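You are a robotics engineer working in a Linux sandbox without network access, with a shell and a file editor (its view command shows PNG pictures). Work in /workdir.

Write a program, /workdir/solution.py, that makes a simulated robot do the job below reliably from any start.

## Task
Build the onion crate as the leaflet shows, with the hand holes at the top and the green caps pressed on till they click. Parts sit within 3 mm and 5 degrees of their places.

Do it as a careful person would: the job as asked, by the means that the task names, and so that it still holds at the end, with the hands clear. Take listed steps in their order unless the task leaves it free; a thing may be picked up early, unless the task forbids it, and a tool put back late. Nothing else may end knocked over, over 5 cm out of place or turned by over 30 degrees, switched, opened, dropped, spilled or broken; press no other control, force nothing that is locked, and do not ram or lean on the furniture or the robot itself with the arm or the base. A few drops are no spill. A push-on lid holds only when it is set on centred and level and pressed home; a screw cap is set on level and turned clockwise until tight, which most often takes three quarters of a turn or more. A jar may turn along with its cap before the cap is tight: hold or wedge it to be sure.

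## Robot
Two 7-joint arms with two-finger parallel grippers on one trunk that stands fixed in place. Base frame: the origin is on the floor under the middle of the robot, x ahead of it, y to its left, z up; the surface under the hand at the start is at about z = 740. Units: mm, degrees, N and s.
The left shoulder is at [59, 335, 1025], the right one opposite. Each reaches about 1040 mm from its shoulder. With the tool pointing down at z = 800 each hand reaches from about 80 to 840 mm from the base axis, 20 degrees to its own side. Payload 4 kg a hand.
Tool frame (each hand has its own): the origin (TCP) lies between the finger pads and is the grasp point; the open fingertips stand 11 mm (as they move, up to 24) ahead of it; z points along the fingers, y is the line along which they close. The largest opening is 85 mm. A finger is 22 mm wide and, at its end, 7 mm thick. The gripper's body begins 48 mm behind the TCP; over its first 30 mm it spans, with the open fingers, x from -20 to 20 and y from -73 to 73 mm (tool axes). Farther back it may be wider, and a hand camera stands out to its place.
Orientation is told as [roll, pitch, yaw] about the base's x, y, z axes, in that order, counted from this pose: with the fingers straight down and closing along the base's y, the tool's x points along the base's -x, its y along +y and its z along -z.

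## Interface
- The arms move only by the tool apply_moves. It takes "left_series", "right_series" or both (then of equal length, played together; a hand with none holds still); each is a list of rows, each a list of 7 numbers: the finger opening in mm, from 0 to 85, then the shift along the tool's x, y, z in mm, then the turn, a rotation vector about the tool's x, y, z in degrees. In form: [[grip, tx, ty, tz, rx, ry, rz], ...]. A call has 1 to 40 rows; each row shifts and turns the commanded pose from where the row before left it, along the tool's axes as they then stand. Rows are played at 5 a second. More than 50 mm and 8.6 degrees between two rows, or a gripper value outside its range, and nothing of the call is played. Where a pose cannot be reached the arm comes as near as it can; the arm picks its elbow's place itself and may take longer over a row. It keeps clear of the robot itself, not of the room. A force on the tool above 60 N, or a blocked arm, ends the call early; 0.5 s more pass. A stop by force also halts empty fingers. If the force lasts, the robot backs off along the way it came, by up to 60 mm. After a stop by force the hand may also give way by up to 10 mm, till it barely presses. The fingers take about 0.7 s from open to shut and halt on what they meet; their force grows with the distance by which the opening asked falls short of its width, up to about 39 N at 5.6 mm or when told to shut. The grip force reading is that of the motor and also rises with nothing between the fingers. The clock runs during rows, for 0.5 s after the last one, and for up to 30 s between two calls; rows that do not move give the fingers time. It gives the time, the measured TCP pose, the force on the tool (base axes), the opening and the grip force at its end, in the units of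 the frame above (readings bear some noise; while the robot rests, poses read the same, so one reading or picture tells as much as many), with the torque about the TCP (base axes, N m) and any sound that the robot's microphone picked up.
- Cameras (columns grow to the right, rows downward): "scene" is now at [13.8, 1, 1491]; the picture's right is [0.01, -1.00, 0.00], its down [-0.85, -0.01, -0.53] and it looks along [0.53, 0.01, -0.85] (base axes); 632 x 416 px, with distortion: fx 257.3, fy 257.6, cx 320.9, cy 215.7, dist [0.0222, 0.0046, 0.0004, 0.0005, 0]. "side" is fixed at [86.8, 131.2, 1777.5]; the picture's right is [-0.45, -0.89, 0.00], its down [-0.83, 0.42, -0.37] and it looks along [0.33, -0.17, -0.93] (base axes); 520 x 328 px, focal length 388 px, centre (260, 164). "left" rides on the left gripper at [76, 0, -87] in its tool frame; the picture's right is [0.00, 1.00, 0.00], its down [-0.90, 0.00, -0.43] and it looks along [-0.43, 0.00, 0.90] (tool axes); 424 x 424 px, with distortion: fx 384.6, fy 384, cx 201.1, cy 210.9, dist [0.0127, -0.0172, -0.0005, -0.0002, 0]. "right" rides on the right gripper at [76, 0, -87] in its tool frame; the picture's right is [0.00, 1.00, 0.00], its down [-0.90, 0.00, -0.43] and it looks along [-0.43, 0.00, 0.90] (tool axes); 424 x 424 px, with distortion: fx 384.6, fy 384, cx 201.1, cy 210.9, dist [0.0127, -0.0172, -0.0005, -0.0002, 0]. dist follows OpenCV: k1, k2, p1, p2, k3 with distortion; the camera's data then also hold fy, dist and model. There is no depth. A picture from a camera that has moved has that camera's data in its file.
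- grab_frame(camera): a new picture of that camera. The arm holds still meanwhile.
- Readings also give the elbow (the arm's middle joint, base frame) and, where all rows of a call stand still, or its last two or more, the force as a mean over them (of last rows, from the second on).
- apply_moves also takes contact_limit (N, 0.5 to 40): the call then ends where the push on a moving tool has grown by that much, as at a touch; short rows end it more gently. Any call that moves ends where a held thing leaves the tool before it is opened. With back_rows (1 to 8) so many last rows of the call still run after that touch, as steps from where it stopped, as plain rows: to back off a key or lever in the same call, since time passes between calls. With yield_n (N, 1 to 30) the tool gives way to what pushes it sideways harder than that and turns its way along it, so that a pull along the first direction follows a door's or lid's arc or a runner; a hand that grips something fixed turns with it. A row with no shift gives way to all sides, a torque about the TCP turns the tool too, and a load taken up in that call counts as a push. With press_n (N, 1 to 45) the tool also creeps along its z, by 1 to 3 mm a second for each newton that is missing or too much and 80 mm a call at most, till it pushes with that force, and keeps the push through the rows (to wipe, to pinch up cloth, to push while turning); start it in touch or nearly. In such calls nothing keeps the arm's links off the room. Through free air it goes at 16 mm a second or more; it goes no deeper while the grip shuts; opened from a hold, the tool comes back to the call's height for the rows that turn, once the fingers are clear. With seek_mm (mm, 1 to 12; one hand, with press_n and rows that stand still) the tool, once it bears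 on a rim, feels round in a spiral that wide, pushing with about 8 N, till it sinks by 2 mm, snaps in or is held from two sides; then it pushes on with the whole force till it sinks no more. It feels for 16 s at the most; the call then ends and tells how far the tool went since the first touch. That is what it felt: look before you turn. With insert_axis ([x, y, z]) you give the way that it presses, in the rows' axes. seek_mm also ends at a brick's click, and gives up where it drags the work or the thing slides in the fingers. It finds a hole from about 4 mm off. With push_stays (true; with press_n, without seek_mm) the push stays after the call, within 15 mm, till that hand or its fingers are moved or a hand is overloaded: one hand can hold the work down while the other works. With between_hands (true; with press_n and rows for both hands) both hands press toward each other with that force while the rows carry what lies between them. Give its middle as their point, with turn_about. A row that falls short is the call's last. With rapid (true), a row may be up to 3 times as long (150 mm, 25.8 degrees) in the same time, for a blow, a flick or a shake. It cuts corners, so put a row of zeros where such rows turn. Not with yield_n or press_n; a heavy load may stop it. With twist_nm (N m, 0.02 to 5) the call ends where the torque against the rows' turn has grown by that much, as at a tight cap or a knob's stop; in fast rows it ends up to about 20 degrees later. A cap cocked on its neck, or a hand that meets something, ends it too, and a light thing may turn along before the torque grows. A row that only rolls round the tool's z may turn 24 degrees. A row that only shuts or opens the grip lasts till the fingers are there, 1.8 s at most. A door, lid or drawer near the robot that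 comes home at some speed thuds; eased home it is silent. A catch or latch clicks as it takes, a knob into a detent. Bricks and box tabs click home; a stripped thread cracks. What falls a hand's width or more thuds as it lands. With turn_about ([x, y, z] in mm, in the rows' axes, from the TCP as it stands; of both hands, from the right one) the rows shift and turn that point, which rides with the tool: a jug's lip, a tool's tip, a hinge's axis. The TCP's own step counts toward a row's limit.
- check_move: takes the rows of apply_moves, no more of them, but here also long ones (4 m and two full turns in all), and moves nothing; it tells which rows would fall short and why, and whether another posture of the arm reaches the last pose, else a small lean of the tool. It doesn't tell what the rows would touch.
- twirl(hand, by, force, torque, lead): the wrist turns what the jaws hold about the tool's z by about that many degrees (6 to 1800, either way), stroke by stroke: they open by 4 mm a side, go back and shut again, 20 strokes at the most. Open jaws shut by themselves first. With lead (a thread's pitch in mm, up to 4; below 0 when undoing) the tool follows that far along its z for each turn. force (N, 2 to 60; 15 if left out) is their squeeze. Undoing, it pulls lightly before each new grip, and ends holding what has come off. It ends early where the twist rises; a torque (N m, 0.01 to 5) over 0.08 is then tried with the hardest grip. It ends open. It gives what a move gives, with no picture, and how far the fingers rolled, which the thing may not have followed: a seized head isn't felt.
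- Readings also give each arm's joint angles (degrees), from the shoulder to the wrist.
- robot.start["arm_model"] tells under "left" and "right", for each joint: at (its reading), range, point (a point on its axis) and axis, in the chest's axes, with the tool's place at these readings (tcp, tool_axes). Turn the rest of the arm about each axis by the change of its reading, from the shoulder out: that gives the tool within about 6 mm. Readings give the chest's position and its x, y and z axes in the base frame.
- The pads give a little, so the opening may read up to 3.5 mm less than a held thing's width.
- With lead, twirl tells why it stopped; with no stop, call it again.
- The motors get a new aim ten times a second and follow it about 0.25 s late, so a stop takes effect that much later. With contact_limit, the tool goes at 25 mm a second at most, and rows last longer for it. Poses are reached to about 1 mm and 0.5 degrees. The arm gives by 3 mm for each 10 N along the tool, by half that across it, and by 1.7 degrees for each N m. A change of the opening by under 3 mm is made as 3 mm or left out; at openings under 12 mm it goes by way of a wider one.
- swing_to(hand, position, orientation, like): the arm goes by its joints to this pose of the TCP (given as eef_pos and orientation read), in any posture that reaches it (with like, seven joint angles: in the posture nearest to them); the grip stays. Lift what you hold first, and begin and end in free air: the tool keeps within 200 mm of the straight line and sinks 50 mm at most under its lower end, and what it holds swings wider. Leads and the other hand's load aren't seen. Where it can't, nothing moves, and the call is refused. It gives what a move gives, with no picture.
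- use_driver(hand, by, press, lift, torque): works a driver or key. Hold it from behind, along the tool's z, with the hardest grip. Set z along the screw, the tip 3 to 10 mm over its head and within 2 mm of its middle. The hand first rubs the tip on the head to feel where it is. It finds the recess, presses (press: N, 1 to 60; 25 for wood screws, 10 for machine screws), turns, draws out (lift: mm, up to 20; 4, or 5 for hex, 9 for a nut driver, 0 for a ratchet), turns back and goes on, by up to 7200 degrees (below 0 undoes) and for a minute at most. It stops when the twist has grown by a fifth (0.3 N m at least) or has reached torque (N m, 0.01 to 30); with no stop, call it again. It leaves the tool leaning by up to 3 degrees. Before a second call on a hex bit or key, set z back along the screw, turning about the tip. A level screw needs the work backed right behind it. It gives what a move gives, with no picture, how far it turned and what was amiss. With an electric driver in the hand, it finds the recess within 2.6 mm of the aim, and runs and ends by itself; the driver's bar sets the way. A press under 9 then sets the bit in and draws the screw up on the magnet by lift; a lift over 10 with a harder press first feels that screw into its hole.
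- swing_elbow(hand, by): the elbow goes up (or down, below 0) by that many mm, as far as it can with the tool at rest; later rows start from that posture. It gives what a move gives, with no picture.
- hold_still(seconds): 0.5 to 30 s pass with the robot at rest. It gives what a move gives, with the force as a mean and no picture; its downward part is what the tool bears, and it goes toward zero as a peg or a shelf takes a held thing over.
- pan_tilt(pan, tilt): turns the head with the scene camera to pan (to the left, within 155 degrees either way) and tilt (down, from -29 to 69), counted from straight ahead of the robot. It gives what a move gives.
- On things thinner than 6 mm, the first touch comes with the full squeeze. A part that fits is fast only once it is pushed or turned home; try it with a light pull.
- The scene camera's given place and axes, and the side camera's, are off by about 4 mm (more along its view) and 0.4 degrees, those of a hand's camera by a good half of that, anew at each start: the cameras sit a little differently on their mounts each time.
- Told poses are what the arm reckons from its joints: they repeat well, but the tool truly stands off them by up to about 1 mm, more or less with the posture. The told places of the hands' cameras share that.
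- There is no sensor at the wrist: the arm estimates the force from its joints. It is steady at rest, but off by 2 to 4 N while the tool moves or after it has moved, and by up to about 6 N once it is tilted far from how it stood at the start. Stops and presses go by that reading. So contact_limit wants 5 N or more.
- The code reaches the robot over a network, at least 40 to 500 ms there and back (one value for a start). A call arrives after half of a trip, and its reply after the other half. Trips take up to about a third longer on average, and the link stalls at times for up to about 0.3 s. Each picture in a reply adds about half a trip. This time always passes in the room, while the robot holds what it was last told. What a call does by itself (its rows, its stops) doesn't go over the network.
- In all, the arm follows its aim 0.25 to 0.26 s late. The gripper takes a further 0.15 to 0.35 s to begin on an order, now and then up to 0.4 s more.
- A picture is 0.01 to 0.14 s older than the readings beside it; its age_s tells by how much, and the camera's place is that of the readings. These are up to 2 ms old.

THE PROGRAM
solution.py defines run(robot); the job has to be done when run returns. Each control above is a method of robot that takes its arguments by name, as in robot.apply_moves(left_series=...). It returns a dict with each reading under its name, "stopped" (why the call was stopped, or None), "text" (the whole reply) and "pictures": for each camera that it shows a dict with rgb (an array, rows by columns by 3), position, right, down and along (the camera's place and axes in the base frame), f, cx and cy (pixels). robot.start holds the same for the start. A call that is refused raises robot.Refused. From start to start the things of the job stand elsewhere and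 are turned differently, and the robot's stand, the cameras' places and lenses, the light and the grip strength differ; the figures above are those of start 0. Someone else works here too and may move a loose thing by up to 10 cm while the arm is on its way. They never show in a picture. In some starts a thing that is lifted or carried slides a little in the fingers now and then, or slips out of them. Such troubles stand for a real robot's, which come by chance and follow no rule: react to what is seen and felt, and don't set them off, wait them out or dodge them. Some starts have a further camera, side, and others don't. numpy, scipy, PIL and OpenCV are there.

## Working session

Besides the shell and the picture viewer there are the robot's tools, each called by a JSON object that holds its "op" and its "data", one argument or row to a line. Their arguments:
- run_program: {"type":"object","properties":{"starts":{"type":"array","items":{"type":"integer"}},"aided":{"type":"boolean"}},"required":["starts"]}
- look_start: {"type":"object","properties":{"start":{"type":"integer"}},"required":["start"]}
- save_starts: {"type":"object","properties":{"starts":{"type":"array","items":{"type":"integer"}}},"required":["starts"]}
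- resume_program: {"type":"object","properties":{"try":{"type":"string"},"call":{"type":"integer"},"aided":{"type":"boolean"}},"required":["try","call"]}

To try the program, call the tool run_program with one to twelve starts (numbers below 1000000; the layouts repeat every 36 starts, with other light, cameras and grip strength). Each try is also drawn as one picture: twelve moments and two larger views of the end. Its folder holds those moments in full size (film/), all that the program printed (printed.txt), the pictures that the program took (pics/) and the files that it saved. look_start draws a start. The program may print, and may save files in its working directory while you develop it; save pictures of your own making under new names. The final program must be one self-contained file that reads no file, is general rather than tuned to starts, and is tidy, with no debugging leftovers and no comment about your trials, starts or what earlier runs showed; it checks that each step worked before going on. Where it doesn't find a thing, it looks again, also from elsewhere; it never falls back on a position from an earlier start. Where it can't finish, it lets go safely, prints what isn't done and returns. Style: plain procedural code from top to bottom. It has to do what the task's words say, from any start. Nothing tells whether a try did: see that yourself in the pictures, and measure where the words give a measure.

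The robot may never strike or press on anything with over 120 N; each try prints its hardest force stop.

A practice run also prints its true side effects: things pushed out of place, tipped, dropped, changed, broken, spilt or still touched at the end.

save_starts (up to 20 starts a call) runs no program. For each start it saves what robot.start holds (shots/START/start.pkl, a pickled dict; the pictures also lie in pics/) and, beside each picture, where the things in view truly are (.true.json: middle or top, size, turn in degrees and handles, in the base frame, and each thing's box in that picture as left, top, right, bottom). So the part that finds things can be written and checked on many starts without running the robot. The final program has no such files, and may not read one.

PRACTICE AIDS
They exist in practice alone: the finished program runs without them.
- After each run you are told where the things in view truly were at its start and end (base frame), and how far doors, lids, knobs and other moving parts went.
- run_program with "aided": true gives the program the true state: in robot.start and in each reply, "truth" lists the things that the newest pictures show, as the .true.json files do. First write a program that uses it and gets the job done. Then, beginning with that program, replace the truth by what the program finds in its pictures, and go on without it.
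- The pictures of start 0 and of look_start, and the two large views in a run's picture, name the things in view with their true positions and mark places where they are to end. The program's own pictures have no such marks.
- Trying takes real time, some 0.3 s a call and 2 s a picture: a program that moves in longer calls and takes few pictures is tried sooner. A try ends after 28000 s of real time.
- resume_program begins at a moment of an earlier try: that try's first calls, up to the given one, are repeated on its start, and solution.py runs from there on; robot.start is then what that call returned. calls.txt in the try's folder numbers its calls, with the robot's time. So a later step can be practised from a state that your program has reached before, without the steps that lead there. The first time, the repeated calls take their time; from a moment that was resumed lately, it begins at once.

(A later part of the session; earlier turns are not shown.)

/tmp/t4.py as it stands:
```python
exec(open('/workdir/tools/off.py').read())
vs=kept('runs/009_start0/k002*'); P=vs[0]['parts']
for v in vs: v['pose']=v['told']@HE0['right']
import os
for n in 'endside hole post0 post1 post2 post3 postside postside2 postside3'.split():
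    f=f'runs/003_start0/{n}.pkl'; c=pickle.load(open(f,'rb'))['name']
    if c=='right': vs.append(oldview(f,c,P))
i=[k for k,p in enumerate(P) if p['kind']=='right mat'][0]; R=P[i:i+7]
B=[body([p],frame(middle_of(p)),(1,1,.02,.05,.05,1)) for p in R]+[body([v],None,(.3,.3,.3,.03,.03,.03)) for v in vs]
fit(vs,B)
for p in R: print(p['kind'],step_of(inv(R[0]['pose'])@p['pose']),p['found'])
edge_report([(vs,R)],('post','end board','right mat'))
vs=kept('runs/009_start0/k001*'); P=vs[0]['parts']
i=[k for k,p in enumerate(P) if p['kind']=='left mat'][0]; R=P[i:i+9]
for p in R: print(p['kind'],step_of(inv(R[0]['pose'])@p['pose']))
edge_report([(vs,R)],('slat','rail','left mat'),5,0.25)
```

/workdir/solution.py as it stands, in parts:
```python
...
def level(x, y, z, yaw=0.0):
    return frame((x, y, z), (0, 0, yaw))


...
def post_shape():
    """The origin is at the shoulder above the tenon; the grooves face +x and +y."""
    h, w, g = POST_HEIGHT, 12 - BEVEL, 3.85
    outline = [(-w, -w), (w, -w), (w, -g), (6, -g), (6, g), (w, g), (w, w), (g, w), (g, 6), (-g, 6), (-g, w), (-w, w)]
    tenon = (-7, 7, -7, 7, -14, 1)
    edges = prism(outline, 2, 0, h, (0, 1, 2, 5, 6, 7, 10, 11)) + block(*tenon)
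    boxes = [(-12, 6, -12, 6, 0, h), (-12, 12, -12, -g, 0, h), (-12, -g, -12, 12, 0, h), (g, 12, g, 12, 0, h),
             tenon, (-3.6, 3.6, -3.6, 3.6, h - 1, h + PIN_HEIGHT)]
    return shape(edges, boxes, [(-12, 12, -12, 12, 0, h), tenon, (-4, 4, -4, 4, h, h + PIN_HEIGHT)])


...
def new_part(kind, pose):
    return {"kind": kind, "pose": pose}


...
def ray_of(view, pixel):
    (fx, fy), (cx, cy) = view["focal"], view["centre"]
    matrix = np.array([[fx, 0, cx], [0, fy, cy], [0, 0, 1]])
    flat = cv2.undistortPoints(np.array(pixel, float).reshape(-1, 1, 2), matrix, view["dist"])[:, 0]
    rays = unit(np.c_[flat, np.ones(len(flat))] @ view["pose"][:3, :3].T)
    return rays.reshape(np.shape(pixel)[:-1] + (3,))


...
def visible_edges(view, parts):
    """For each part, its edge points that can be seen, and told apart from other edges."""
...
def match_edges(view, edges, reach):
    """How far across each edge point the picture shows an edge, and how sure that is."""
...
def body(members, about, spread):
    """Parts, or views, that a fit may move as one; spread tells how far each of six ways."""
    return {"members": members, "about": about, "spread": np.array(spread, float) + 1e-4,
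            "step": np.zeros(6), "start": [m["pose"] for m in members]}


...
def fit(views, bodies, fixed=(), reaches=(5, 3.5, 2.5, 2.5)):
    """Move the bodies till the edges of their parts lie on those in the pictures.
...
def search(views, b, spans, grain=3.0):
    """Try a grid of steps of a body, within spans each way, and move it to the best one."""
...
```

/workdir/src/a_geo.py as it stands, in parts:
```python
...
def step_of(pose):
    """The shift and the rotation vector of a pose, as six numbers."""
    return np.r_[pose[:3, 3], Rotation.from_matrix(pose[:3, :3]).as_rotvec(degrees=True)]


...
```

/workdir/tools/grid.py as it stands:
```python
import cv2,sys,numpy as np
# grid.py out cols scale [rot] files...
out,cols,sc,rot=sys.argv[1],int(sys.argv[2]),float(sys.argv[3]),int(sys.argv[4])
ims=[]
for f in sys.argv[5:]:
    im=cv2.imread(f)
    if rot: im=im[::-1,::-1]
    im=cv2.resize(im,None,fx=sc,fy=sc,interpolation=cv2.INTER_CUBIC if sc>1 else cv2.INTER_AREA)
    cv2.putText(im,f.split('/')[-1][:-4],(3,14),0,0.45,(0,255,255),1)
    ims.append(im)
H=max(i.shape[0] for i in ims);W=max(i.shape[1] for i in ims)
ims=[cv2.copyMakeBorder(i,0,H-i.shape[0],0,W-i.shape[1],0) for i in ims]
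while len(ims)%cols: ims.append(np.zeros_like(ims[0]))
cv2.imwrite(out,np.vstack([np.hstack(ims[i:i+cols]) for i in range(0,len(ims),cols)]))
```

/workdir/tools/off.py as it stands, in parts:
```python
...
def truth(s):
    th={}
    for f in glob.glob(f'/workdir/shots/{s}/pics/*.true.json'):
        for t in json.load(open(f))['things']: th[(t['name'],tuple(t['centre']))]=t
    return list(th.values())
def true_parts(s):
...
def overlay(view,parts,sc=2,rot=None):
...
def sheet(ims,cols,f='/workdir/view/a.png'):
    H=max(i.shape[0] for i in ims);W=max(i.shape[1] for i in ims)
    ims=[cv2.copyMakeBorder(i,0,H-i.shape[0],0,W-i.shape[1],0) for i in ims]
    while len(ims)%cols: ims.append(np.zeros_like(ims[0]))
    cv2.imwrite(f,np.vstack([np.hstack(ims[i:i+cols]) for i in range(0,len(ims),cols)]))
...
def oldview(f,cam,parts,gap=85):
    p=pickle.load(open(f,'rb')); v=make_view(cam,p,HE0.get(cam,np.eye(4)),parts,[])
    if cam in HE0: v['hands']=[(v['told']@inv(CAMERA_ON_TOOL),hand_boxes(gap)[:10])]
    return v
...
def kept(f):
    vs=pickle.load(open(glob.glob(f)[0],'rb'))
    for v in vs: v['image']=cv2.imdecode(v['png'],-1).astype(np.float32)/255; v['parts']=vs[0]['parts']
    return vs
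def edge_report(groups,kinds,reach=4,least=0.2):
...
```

```bash
cd /workdir; sed -i "s/c=pickle.load(open(f,'rb'))\['name'\]/c='right'/" /tmp/t4.py; grep -n "snap" runs/003_start0/solution.py | head -20; python3 /tmp/t4.py
```

```text
32:def snap(robot,cam,name):
46:        snap(robot,'right',f'leaf{i}')
50:        snap(robot,'right',f'post{i}')
52:    camgo(robot,'right',[445,-250,800],300,[0,-35,0]); snap(robot,'right','postside')
53:    camgo(robot,'right',[445,-190,820],200,[0,-35,0]); snap(robot,'right','postside2')
55:    camgo(robot,'right',[445,-158,820],220,[0,-35,-90]); snap(robot,'right','postside3')
56:    camgo(robot,'right',[550,-200,800],240,[0,-35,-90]); snap(robot,'right','endside')
59:    camgo(robot,'left',[400,260,765],200,[0,0,0]); snap(robot,'left','slat0')
60:    camgo(robot,'left',[580,260,765],200,[0,0,0]); snap(robot,'left','slat1')
61:    camgo(robot,'left',[380,320,765],260,[0,-35,0]); snap(robot,'left','slat2')
62:    camgo(robot,'left',[540,260,765],260,[0,-35,90]); snap(robot,'left','slat3')
63:    camgo(robot,'left',[470,130,758],140,[0,0,0]); snap(robot,'left','hole')
right mat [-0.  0. -0.  0. -0.  0.] 0.8795135839911468
post [ -3.03  95.87  17.97  -0.02  -0.04 -90.11] 0.8850817743463291
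post [ -2.97  31.79  18.11   0.02  -0.02 -89.73] 0.8824034248732004
post [ -2.91 -32.39  18.11   0.02   0.01 -89.56] 0.8905858256723849
post [ -2.89 -96.35  18.12   0.05   0.02 -89.57] 0.8528500275689124
end board [77.07 -0.25  1.5  -0.04  0.   90.01] 0.8064898482107267
end board [141.93  -0.13   1.6   -0.01   0.07  90.04] 0.7983698150442572
end board 0 23 from [-57.05  -3.35   0.15] to [57.05 -3.35  0.15] off [-0.   -0.23  0.27] res 0.20
end board 2 975 from [-57.05  -3.35 101.85] to [ 57.05  -3.35 101.85] off [ 0.   -0.26 -0.19] res 0.20
end board 4 89 from [-57.05   3.35   0.15] to [57.05  3.35  0.15] off [-0.   -0.47 -0.63] res 0.54
end board 7 626 from [-58.35   3.35   1.45] to [-58.35   3.35 100.55] off [0.22 0.04 0.  ] res 0.23
end board 8 13 from [-58.35  -2.05   0.15] to [-58.35   2.05   0.15] off [0.31 0.   0.02] res 0.44
end board 9 33 from [58.35 -2.05  0.15] to [58.35  2.05  0.15] off [-0.51 -0.   -0.24] res 0.31
end board 10 56 from [ 58.35  -2.05 101.85] to [ 58.35   2.05 101.85] off [-0.18 -0.   -0.12] res 0.29
end board 11 49 from [-58.35  -2.05 101.85] to [-58.35   2.05 101.85] off [-0.3   0.   -0.11] res 0.26
end board 12 280 from [-20.7   -3.35  68.  ] to [20.7  -3.35 68.  ] off [-0.   -0.13 -2.47] res 0.33
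end board 13 33 from [-20.7   -3.35  88.  ] to [20.7  -3.35 88.  ] off [-0.   -0.24 -0.21] res 0.16
end board 14 335 from [-20.7    3.35  68.  ] to [20.7   3.35 68.  ] off [-0.   -0.05 -1.77] res 0.43
end board 15 309 from [-20.7    3.35  88.  ] to [20.7   3.35 88.  ] off [ 0.   -0.06 -1.75] res 0.24
post 0 251 from [-10.55 -11.85   0.15] to [ 10.55 -11.85   0.15] off [-0.   -0.2   1.38] res 0.18
post 1 39 from [ 11.85 -10.55   0.15] to [11.85 -5.15  0.15] off [-0.04  0.    0.8 ] res 0.32
post 4 13 from [7.3  3.85 0.15] to [10.55  3.85  0.15] off [-0.    0.67  0.24] res 0.92
post 5 36 from [11.85  5.15  0.15] to [11.85 10.55  0.15] off [-0.01  0.    0.54] res 0.34
post 6 47 from [ 5.15 11.85  0.15] to [10.55 11.85  0.15] off [-0.   -0.12  0.81] res 0.25
post 7 17 from [3.85 7.3  0.15] to [ 3.85 10.55  0.15] off [ 0.28 -0.    0.42] res 1.20
post 10 41 from [-10.55  11.85   0.15] to [-5.15 11.85  0.15] off [-0.   -0.27  0.41] res 0.27
post 11 228 from [-11.85 -10.55   0.15] to [-11.85  10.55   0.15] off [ 0.09 -0.    0.95] res 0.35
post 12 375 from [-10.55 -11.85 103.85] to [ 10.55 -11.85 103.85] off [0.   0.04 0.63] res 0.32
post 13 96 from [ 11.85 -10.55 103.85] to [ 11.85  -5.15 103.85] off [ 0.09 -0.    0.49] res 0.74
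post 15 72 from [  6.    -2.55 103.85] to [  6.     2.55 103.85] off [ 0.16  0.   -0.21] res 0.46
post 16 57 from [  7.3    3.85 103.85] to [ 10.55   3.85 103.85] off [0.   0.27 0.47] res 0.20
post 17 92 from [ 11.85   5.15 103.85] to [ 11.85  10.55 103.85] off [0.18 0.   0.38] res 0.52
post 18 86 from [  5.15  11.85 103.85] to [ 10.55  11.85 103.85] off [-0.    0.09  0.44] res 0.31
post 19 54 from [  3.85   7.3  103.85] to [  3.85  10.55 103.85] off [ 0.17 -0.    0.35] res 0.15
post 20 63 from [ -2.55   6.   103.85] to [  2.55   6.   103.85] off [0.   0.24 0.09] res 0.29
post 22 88 from [-10.55  11.85 103.85] to [ -5.15  11.85 103.85] off [-0.    0.07  0.58] res 0.55
post 23 359 from [-11.85 -10.55 103.85] to [-11.85  10.55 103.85] off [-0.05  0.    0.43] res 0.23
post 26 579 from [11.85 -3.85  1.45] to [ 11.85  -3.85 102.55] off [-0.21 -0.04  0.  ] res 0.23
post 37 19 from [ 6.85 -3.33  0.85] to [6.85 3.33 0.85] off [-0.3  -0.   -0.16] res 0.20
post 38 20 from [-3.33  6.85  0.85] to [3.33 6.85 0.85] off [ 0.   -0.4   0.13] res 1.13
post 501 269 from [ -4.    -3.98 105.5 ] to [  4.    4.  122.5] off [-0.16  0.27  0.  ] res 0.41
right mat 0 86 from [   8.94 -139.85   -7.85] to [ 179.53 -139.85   -7.85] off [ 0.   -0.51  0.02] res 0.26
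right mat 4 937 from [-131.55 -139.85   -0.15] to [ 185.55 -139.85   -0.15] off [ 0.    0.03 -0.33] res 0.22
right mat 5 706 from [ 186.85 -138.55   -0.15] to [186.85 138.55  -0.15] off [ 0.2  -0.   -0.52] res 0.14
right mat 7 579 from [-132.85 -138.55   -0.15] to [-132.85  138.55   -0.15] off [-0.58 -0.   -1.1 ] res 0.15
left mat [ 0.  0.  0. -0. -0.  0.]
slat [ 0.18 -0.51  1.59  0.38  0.17 89.98]
slat [38.24 -0.43  2.1   0.53  0.32 90.01]
slat [76.12 -0.29  2.    0.39  0.23 90.  ]
slat [114.22  -0.22   1.94   0.34   0.05  90.  ]
slat [152.21  -0.3    2.02   0.24   0.01  89.99]
slat [190.05  -0.28   2.25   0.3    0.03  90.  ]
rail [222.2   -0.31  10.11  -0.3   -0.45  89.97]
rail [269.91  -0.26  10.05   0.08  -0.12  90.  ]
left mat 5 108 from [ 289.85 -138.55   -0.15] to [289.85 138.55  -0.15] off [-0.06 -0.    0.31] res 0.07
left mat 7 157 from [ -32.85 -138.55   -0.15] to [-32.85 138.55  -0.15] off [1.14 0.   0.77] res 0.45
rail 5 62 from [119.85 -11.55   9.85] to [119.85  11.55   9.85] off [ 0.05 -0.   -0.32] res 0.19
rail 9 13 from [119.85 -12.85   1.45] to [119.85 -12.85   8.55] off [-0.53  0.2   0.  ] res 0.35
rail 10 16 from [119.85  12.85   1.45] to [119.85  12.85   8.55] off [ 0.25 -0.37 -0.  ] res 0.29
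rail 11 26 from [-119.85   12.85    1.45] to [-119.85   12.85    8.55] off [ 0.25 -0.45 -0.  ] res 0.52
slat 0 26 from [97.43 -3.35 32.92] to [97.43 -3.35 32.92] off [ 0.13 -0.2   0.13] res 1.02
slat 3 1872 from [-67.2   -3.35  30.35] to [67.2  -3.35 30.35] off [ 0.   -0.28 -0.13] res 0.14
slat 5 236 from [-95.2   -3.35  33.85] to [-77.8   -3.35  33.85] off [ 0.   -0.24 -0.12] res 0.16
slat 6 24 from [-97.42  -3.35  32.93] to [-97.42  -3.35  32.93] off [ 0.38 -0.28 -0.38] res 0.41
slat 7 244 from [-98.35  -3.35   3.3 ] to [-98.35  -3.35  30.7 ] off [-0.09  0.45 -0.  ] res 0.41
slat 8 17 from [-97.43  -3.35   1.08] to [-97.43  -3.35   1.08] off [0.16 0.16 0.16] res 1.05
slat 9 23 from [-95.2   -3.35   0.15] to [-93.03  -3.35   0.15] off [0.   0.03 0.33] res 1.25
slat 10 70 from [-75.31  -3.35   0.67] to [-69.69  -3.35   3.13] off [-0.13 -0.05  0.29] res 0.27
slat 11 1283 from [-67.2   -3.35   3.65] to [67.2  -3.35  3.65] off [ 0.   -0.04  0.43] res 0.23
slat 16 19 from [97.43  3.35 32.92] to [97.43  3.35 32.92] off [-0.38  0.03 -0.38] res 0.52
slat 19 1920 from [-67.2    3.35  30.35] to [67.2   3.35 30.35] off [ 0.    0.24 -0.07] res 0.13
slat 21 221 from [-95.2    3.35  33.85] to [-77.8    3.35  33.85] off [ 0.    0.28 -0.14] res 0.16
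slat 22 17 from [-97.42   3.35  32.93] to [-97.42   3.35  32.93] off [ 0.44  0.18 -0.44] res 0.26
slat 23 172 from [-98.35   3.35   3.3 ] to [-98.35   3.35  30.7 ] off [ 0.29 -0.32 -0.  ] res 0.46
slat 26 32 from [-75.31   3.35   0.67] to [-69.69   3.35   3.13] off [-0.1   0.06  0.24] res 0.13
slat 32 29 from [98.35 -2.05 32.  ] to [98.35  2.05 32.  ] off [ 0.11  0.   -0.5 ] res 0.40
slat 33 46 from [-98.35  -2.05  32.  ] to [-98.35   2.05  32.  ] off [-0.01 -0.   -0.69] res 0.15
slat 34 25 from [-98.35  -2.05   2.  ] to [-98.35   2.05   2.  ] off [-0.06  0.    0.43] res 0.36
```

```bash
cd /workdir; cat > /tmp/t5.py <<'E'
exec(open('/workdir/tools/off.py').read())
for s in range(36):
    print([(t['centre'][2],t['size'],t['foot_top_z'],t['tilt']) for t in truth(s) if 'cap' in t['name'] and (t['centre'][2]!=759 or s==0)],end='')
print()
vs=kept('runs/009_start0/k002*'); P=vs[0]['parts']
for p in P: print(p['kind'],step_of(p['pose']))
# held post
T=true_parts(0)
for n in ('tenon0','tenon1','tenon2','grip','held'):
    p=pickle.load(open(f'runs/004_start0/{n}.pkl','rb')); print(n,p.get('name'),p['position'],p['read']['right_eef_pos'],p['read']['right_orientation'])
E
python3 /tmp/t5.py; python3 tools/grid.py view/a.png 3 1.3 1 runs/004_start0/tenon?.png
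```

```text
[(759.0, [24.0, 24.0, 23.0], [748.0, 771.0], 0)][][][(752.0, [24.0, 24.0, 23.0], [734.0, 769.0], 106)][][][][][][][][][][(751.0, [24.0, 24.0, 23.0], [740.0, 763.0], 0)][][][][][][][][][][][][(752.0, [24.0, 24.0, 23.0], [734.0, 769.0], 106)][(751.0, [24.0, 24.0, 23.0], [740.0, 763.0], 0)][][][][][][][][][]
board [531.11  35.86 758.     0.     0.   -89.61]
left mat [359.26 319.28 746.36  -0.12   0.06   0.22]
slat [359.45 318.77 747.95   0.34   0.31  90.2 ]
slat [397.5  319.   748.42   0.49   0.46  90.23]
slat [435.39 319.28 748.28   0.35   0.37  90.22]
slat [473.49 319.49 748.19   0.29   0.19  90.22]
slat [511.47 319.56 748.23   0.2    0.15  90.21]
slat [549.31 319.72 748.42   0.26   0.18  90.21]
rail [581.47 319.83 756.24  -0.35  -0.31  90.19]
rail [629.18 320.07 756.13   0.04   0.02  90.22]
right mat [ 447.18 -253.61  746.45   -0.09    0.05   -1.41]
post [ 446.72 -157.77  764.28   -0.13   -0.09  -91.53]
post [ 445.12 -221.76  764.5    -0.08   -0.07  -90.97]
post [ 443.52 -285.9   764.57   -0.07   -0.01  -90.85]
post [ 442.   -349.71  764.66   -0.02    0.04  -91.33]
end board [ 524.31 -255.8   747.83   -0.02    0.11   88.57]
end board [ 589.18 -257.24  747.86    0.03    0.22   88.67]
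leaflet [722.02   8.89 740.    -0.46  28.     1.85]Traceback (most recent call last):
  File "/tmp/t5.py", line 10, in <module>
    p=pickle.load(open(f'runs/004_start0/{n}.pkl','rb')); print(n,p.get('name'),p['position'],p['read']['right_eef_pos'],p['read']['right_orientation'])
                                                                                              ~^^^^^^^^
KeyError: 'read'
```

View /workdir/view/a.png

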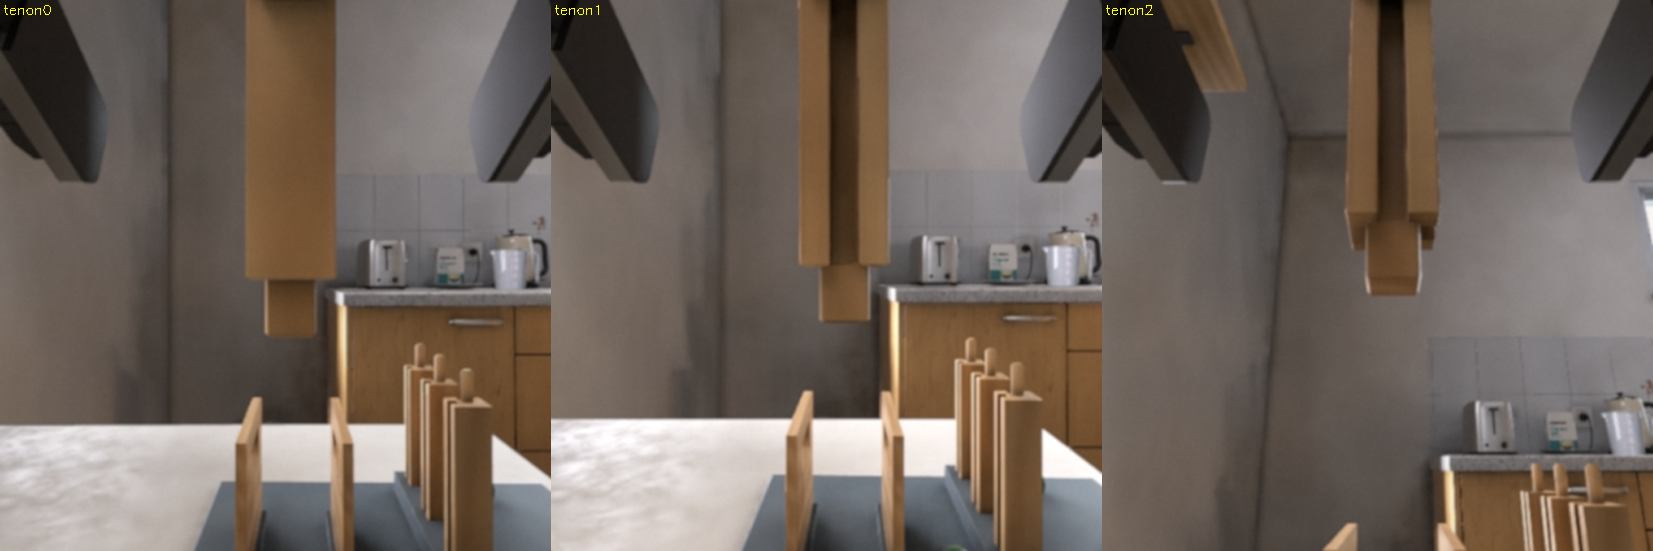

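```bash
cd /workdir; grep -n "tenon" -B3 runs/004_start0/solution.py | tail -12; cat > /tmp/t5.py <<'E'
exec(open('/workdir/tools/off.py').read())
ims=[]
for n,yaw,px in (('tenon0',None,(291,278)),('tenon1',None,(844-551,264)),('tenon2',None,(1392-1102,210))):
    v=oldview(f'runs/004_start0/{n}.pkl','left',[])
    pix=np.array([423-px[0]/1.3,423-px[1]/1.3]); ray=ray_of(v,pix); best=None
    for yaw in range(0,360,90):
        d=24*384/(89/1.3)
        p=new_part('post',level(*(v['pose'][:3,3]+ray*(d+12)),yaw)); v['parts']=[p]
        b=body([p],p['pose'],(5,5,5,2,2,3)); search([v],b,(4,8,4,0,0,0)); fit([v],[b],reaches=(8,5,3.5,2.5,2.5))
        if best is None or p['found']>best['found']: best=p
    v['parts']=[best]; print(n,step_of(best['pose']),best['found']); edge_report([([v],[best])],('post',),8,0.15)
    e=visible_edges(v,[best]); off,sure=match_edges(v,e,8)
    m=e['local'][:,2]<-13; print('tenon bottom',(off*e['normal'][:,1])[m],sure[m]); m=abs(e['local'][:,2]-.15)<.1; print('shoulder',(off*e['normal'][:,1])[m])
    ims.append(overlay(v,[best],3)[300:900,500:850])
sheet(ims,3)
E
python3 /tmp/t5.py
```

```text
61-    camgo(robot,'left',[560,-40,945],170,[0,-64.5,-90+180+180]) if 0 else None
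62-    r=robot.swing_to(hand='left',position=[560,250,930],orientation=[0,-64.5,-90]); upd(r); print(r['left_eef_pos'],r['left_orientation'],r['left_joint angles'])
63-    camgo(robot,'left',[560,-40,1030],330,[0,-64.5,-90]); snap(robot,'left','gripper')
64:    camgo(robot,'left',[560,-40,950],150,[0,-64.5,-90]); snap(robot,'left','tenon0')
65-    camgo(robot,'left',[560,-40,1030],330,[0,-64.5,-90])
66-    go(robot,'right',[560,-40,1050],[0,0,-90],0); snap(robot,'left','gripper2')
67-    go(robot,'right',[560,-40,1050],[0,0,-180],0); 
68:    camgo(robot,'left',[560,-40,950],150,[0,-64.5,-90]); snap(robot,'left','tenon1')
69:    camgo(robot,'left',[560,-40,940],140,[0,-85,-90]); snap(robot,'left','tenon2')
tenon0 [559.5  -36.3  948.59  -0.07  -0.94 174.59] 0.933738215942338
tenon bottom [-3.81 -4.74 -4.64 -4.61 -4.54 -4.41  0.12  0.18  0.22  0.3   0.37  0.43 -1.04 -1.73] [1.   0.84 0.75 0.85 1.   0.77 1.   1.   1.   1.   1.   1.   1.   1.  ]
shoulder [ 0.4  -0.56  0.22 -0.43 -0.42  0.14  0.16  0.13  0.17 -0.57 -0.5  -0.24 -0.23 -0.09 -0.02  0.12  0.07  0.92  0.1   0.07  0.06  0.09  0.29  0.52  0.58  0.66  1.37  1.37
  1.41]
tenon1 [558.01 -40.71 949.75  -2.07   0.28  -5.36] 0.9308395430403824
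tenon bottom [-0.83 -4.22 -4.19 -4.19 -4.16 -4.13 -4.09 -0.02  0.03  0.09  0.15  0.21  0.25] [1. 1. 1. 1. 1. 1. 1. 1. 1. 1. 1. 1. 1.]
shoulder [-0.03  0.1  -0.04 -0.83  0.39 -1.22 -0.24  0.67  0.8  -0.09 -0.01  0.75  1.65  0.77]
tenon2 [558.84 -37.62 952.51   0.58   0.06  89.5 ] 0.7884531859726359
tenon bottom [-0.    0.04  0.08  0.13  0.18  0.22  0.23 -2.83  1.08  2.03  0.91 -1.26  0.18  0.13  0.09  0.05  0.01 -0.03 -0.23 -0.13 -0.03 -0.02 -0.02 -3.11] [1.   1.   1.   1.   1.   1.   0.   0.   0.   0.   0.   0.   1.   1.   1.   1.   1.   1.   0.77 0.79 0.61 0.37 0.27 0.5 ]
shoulder [-0.04 -0.04 -0.02  0.    0.    0.02  0.01  0.01 -0.46 -0.22 -0.06 -0.96  3.93 -1.9  -0.01 -0.04  0.01 -0.01 -5.55 -0.71  3.21 -0.1  -0.12  0.64  0.08  1.   -0.22 -0.
 -0.04 -0.14 -1.78 -1.72 -3.27 -4.8 ]
```

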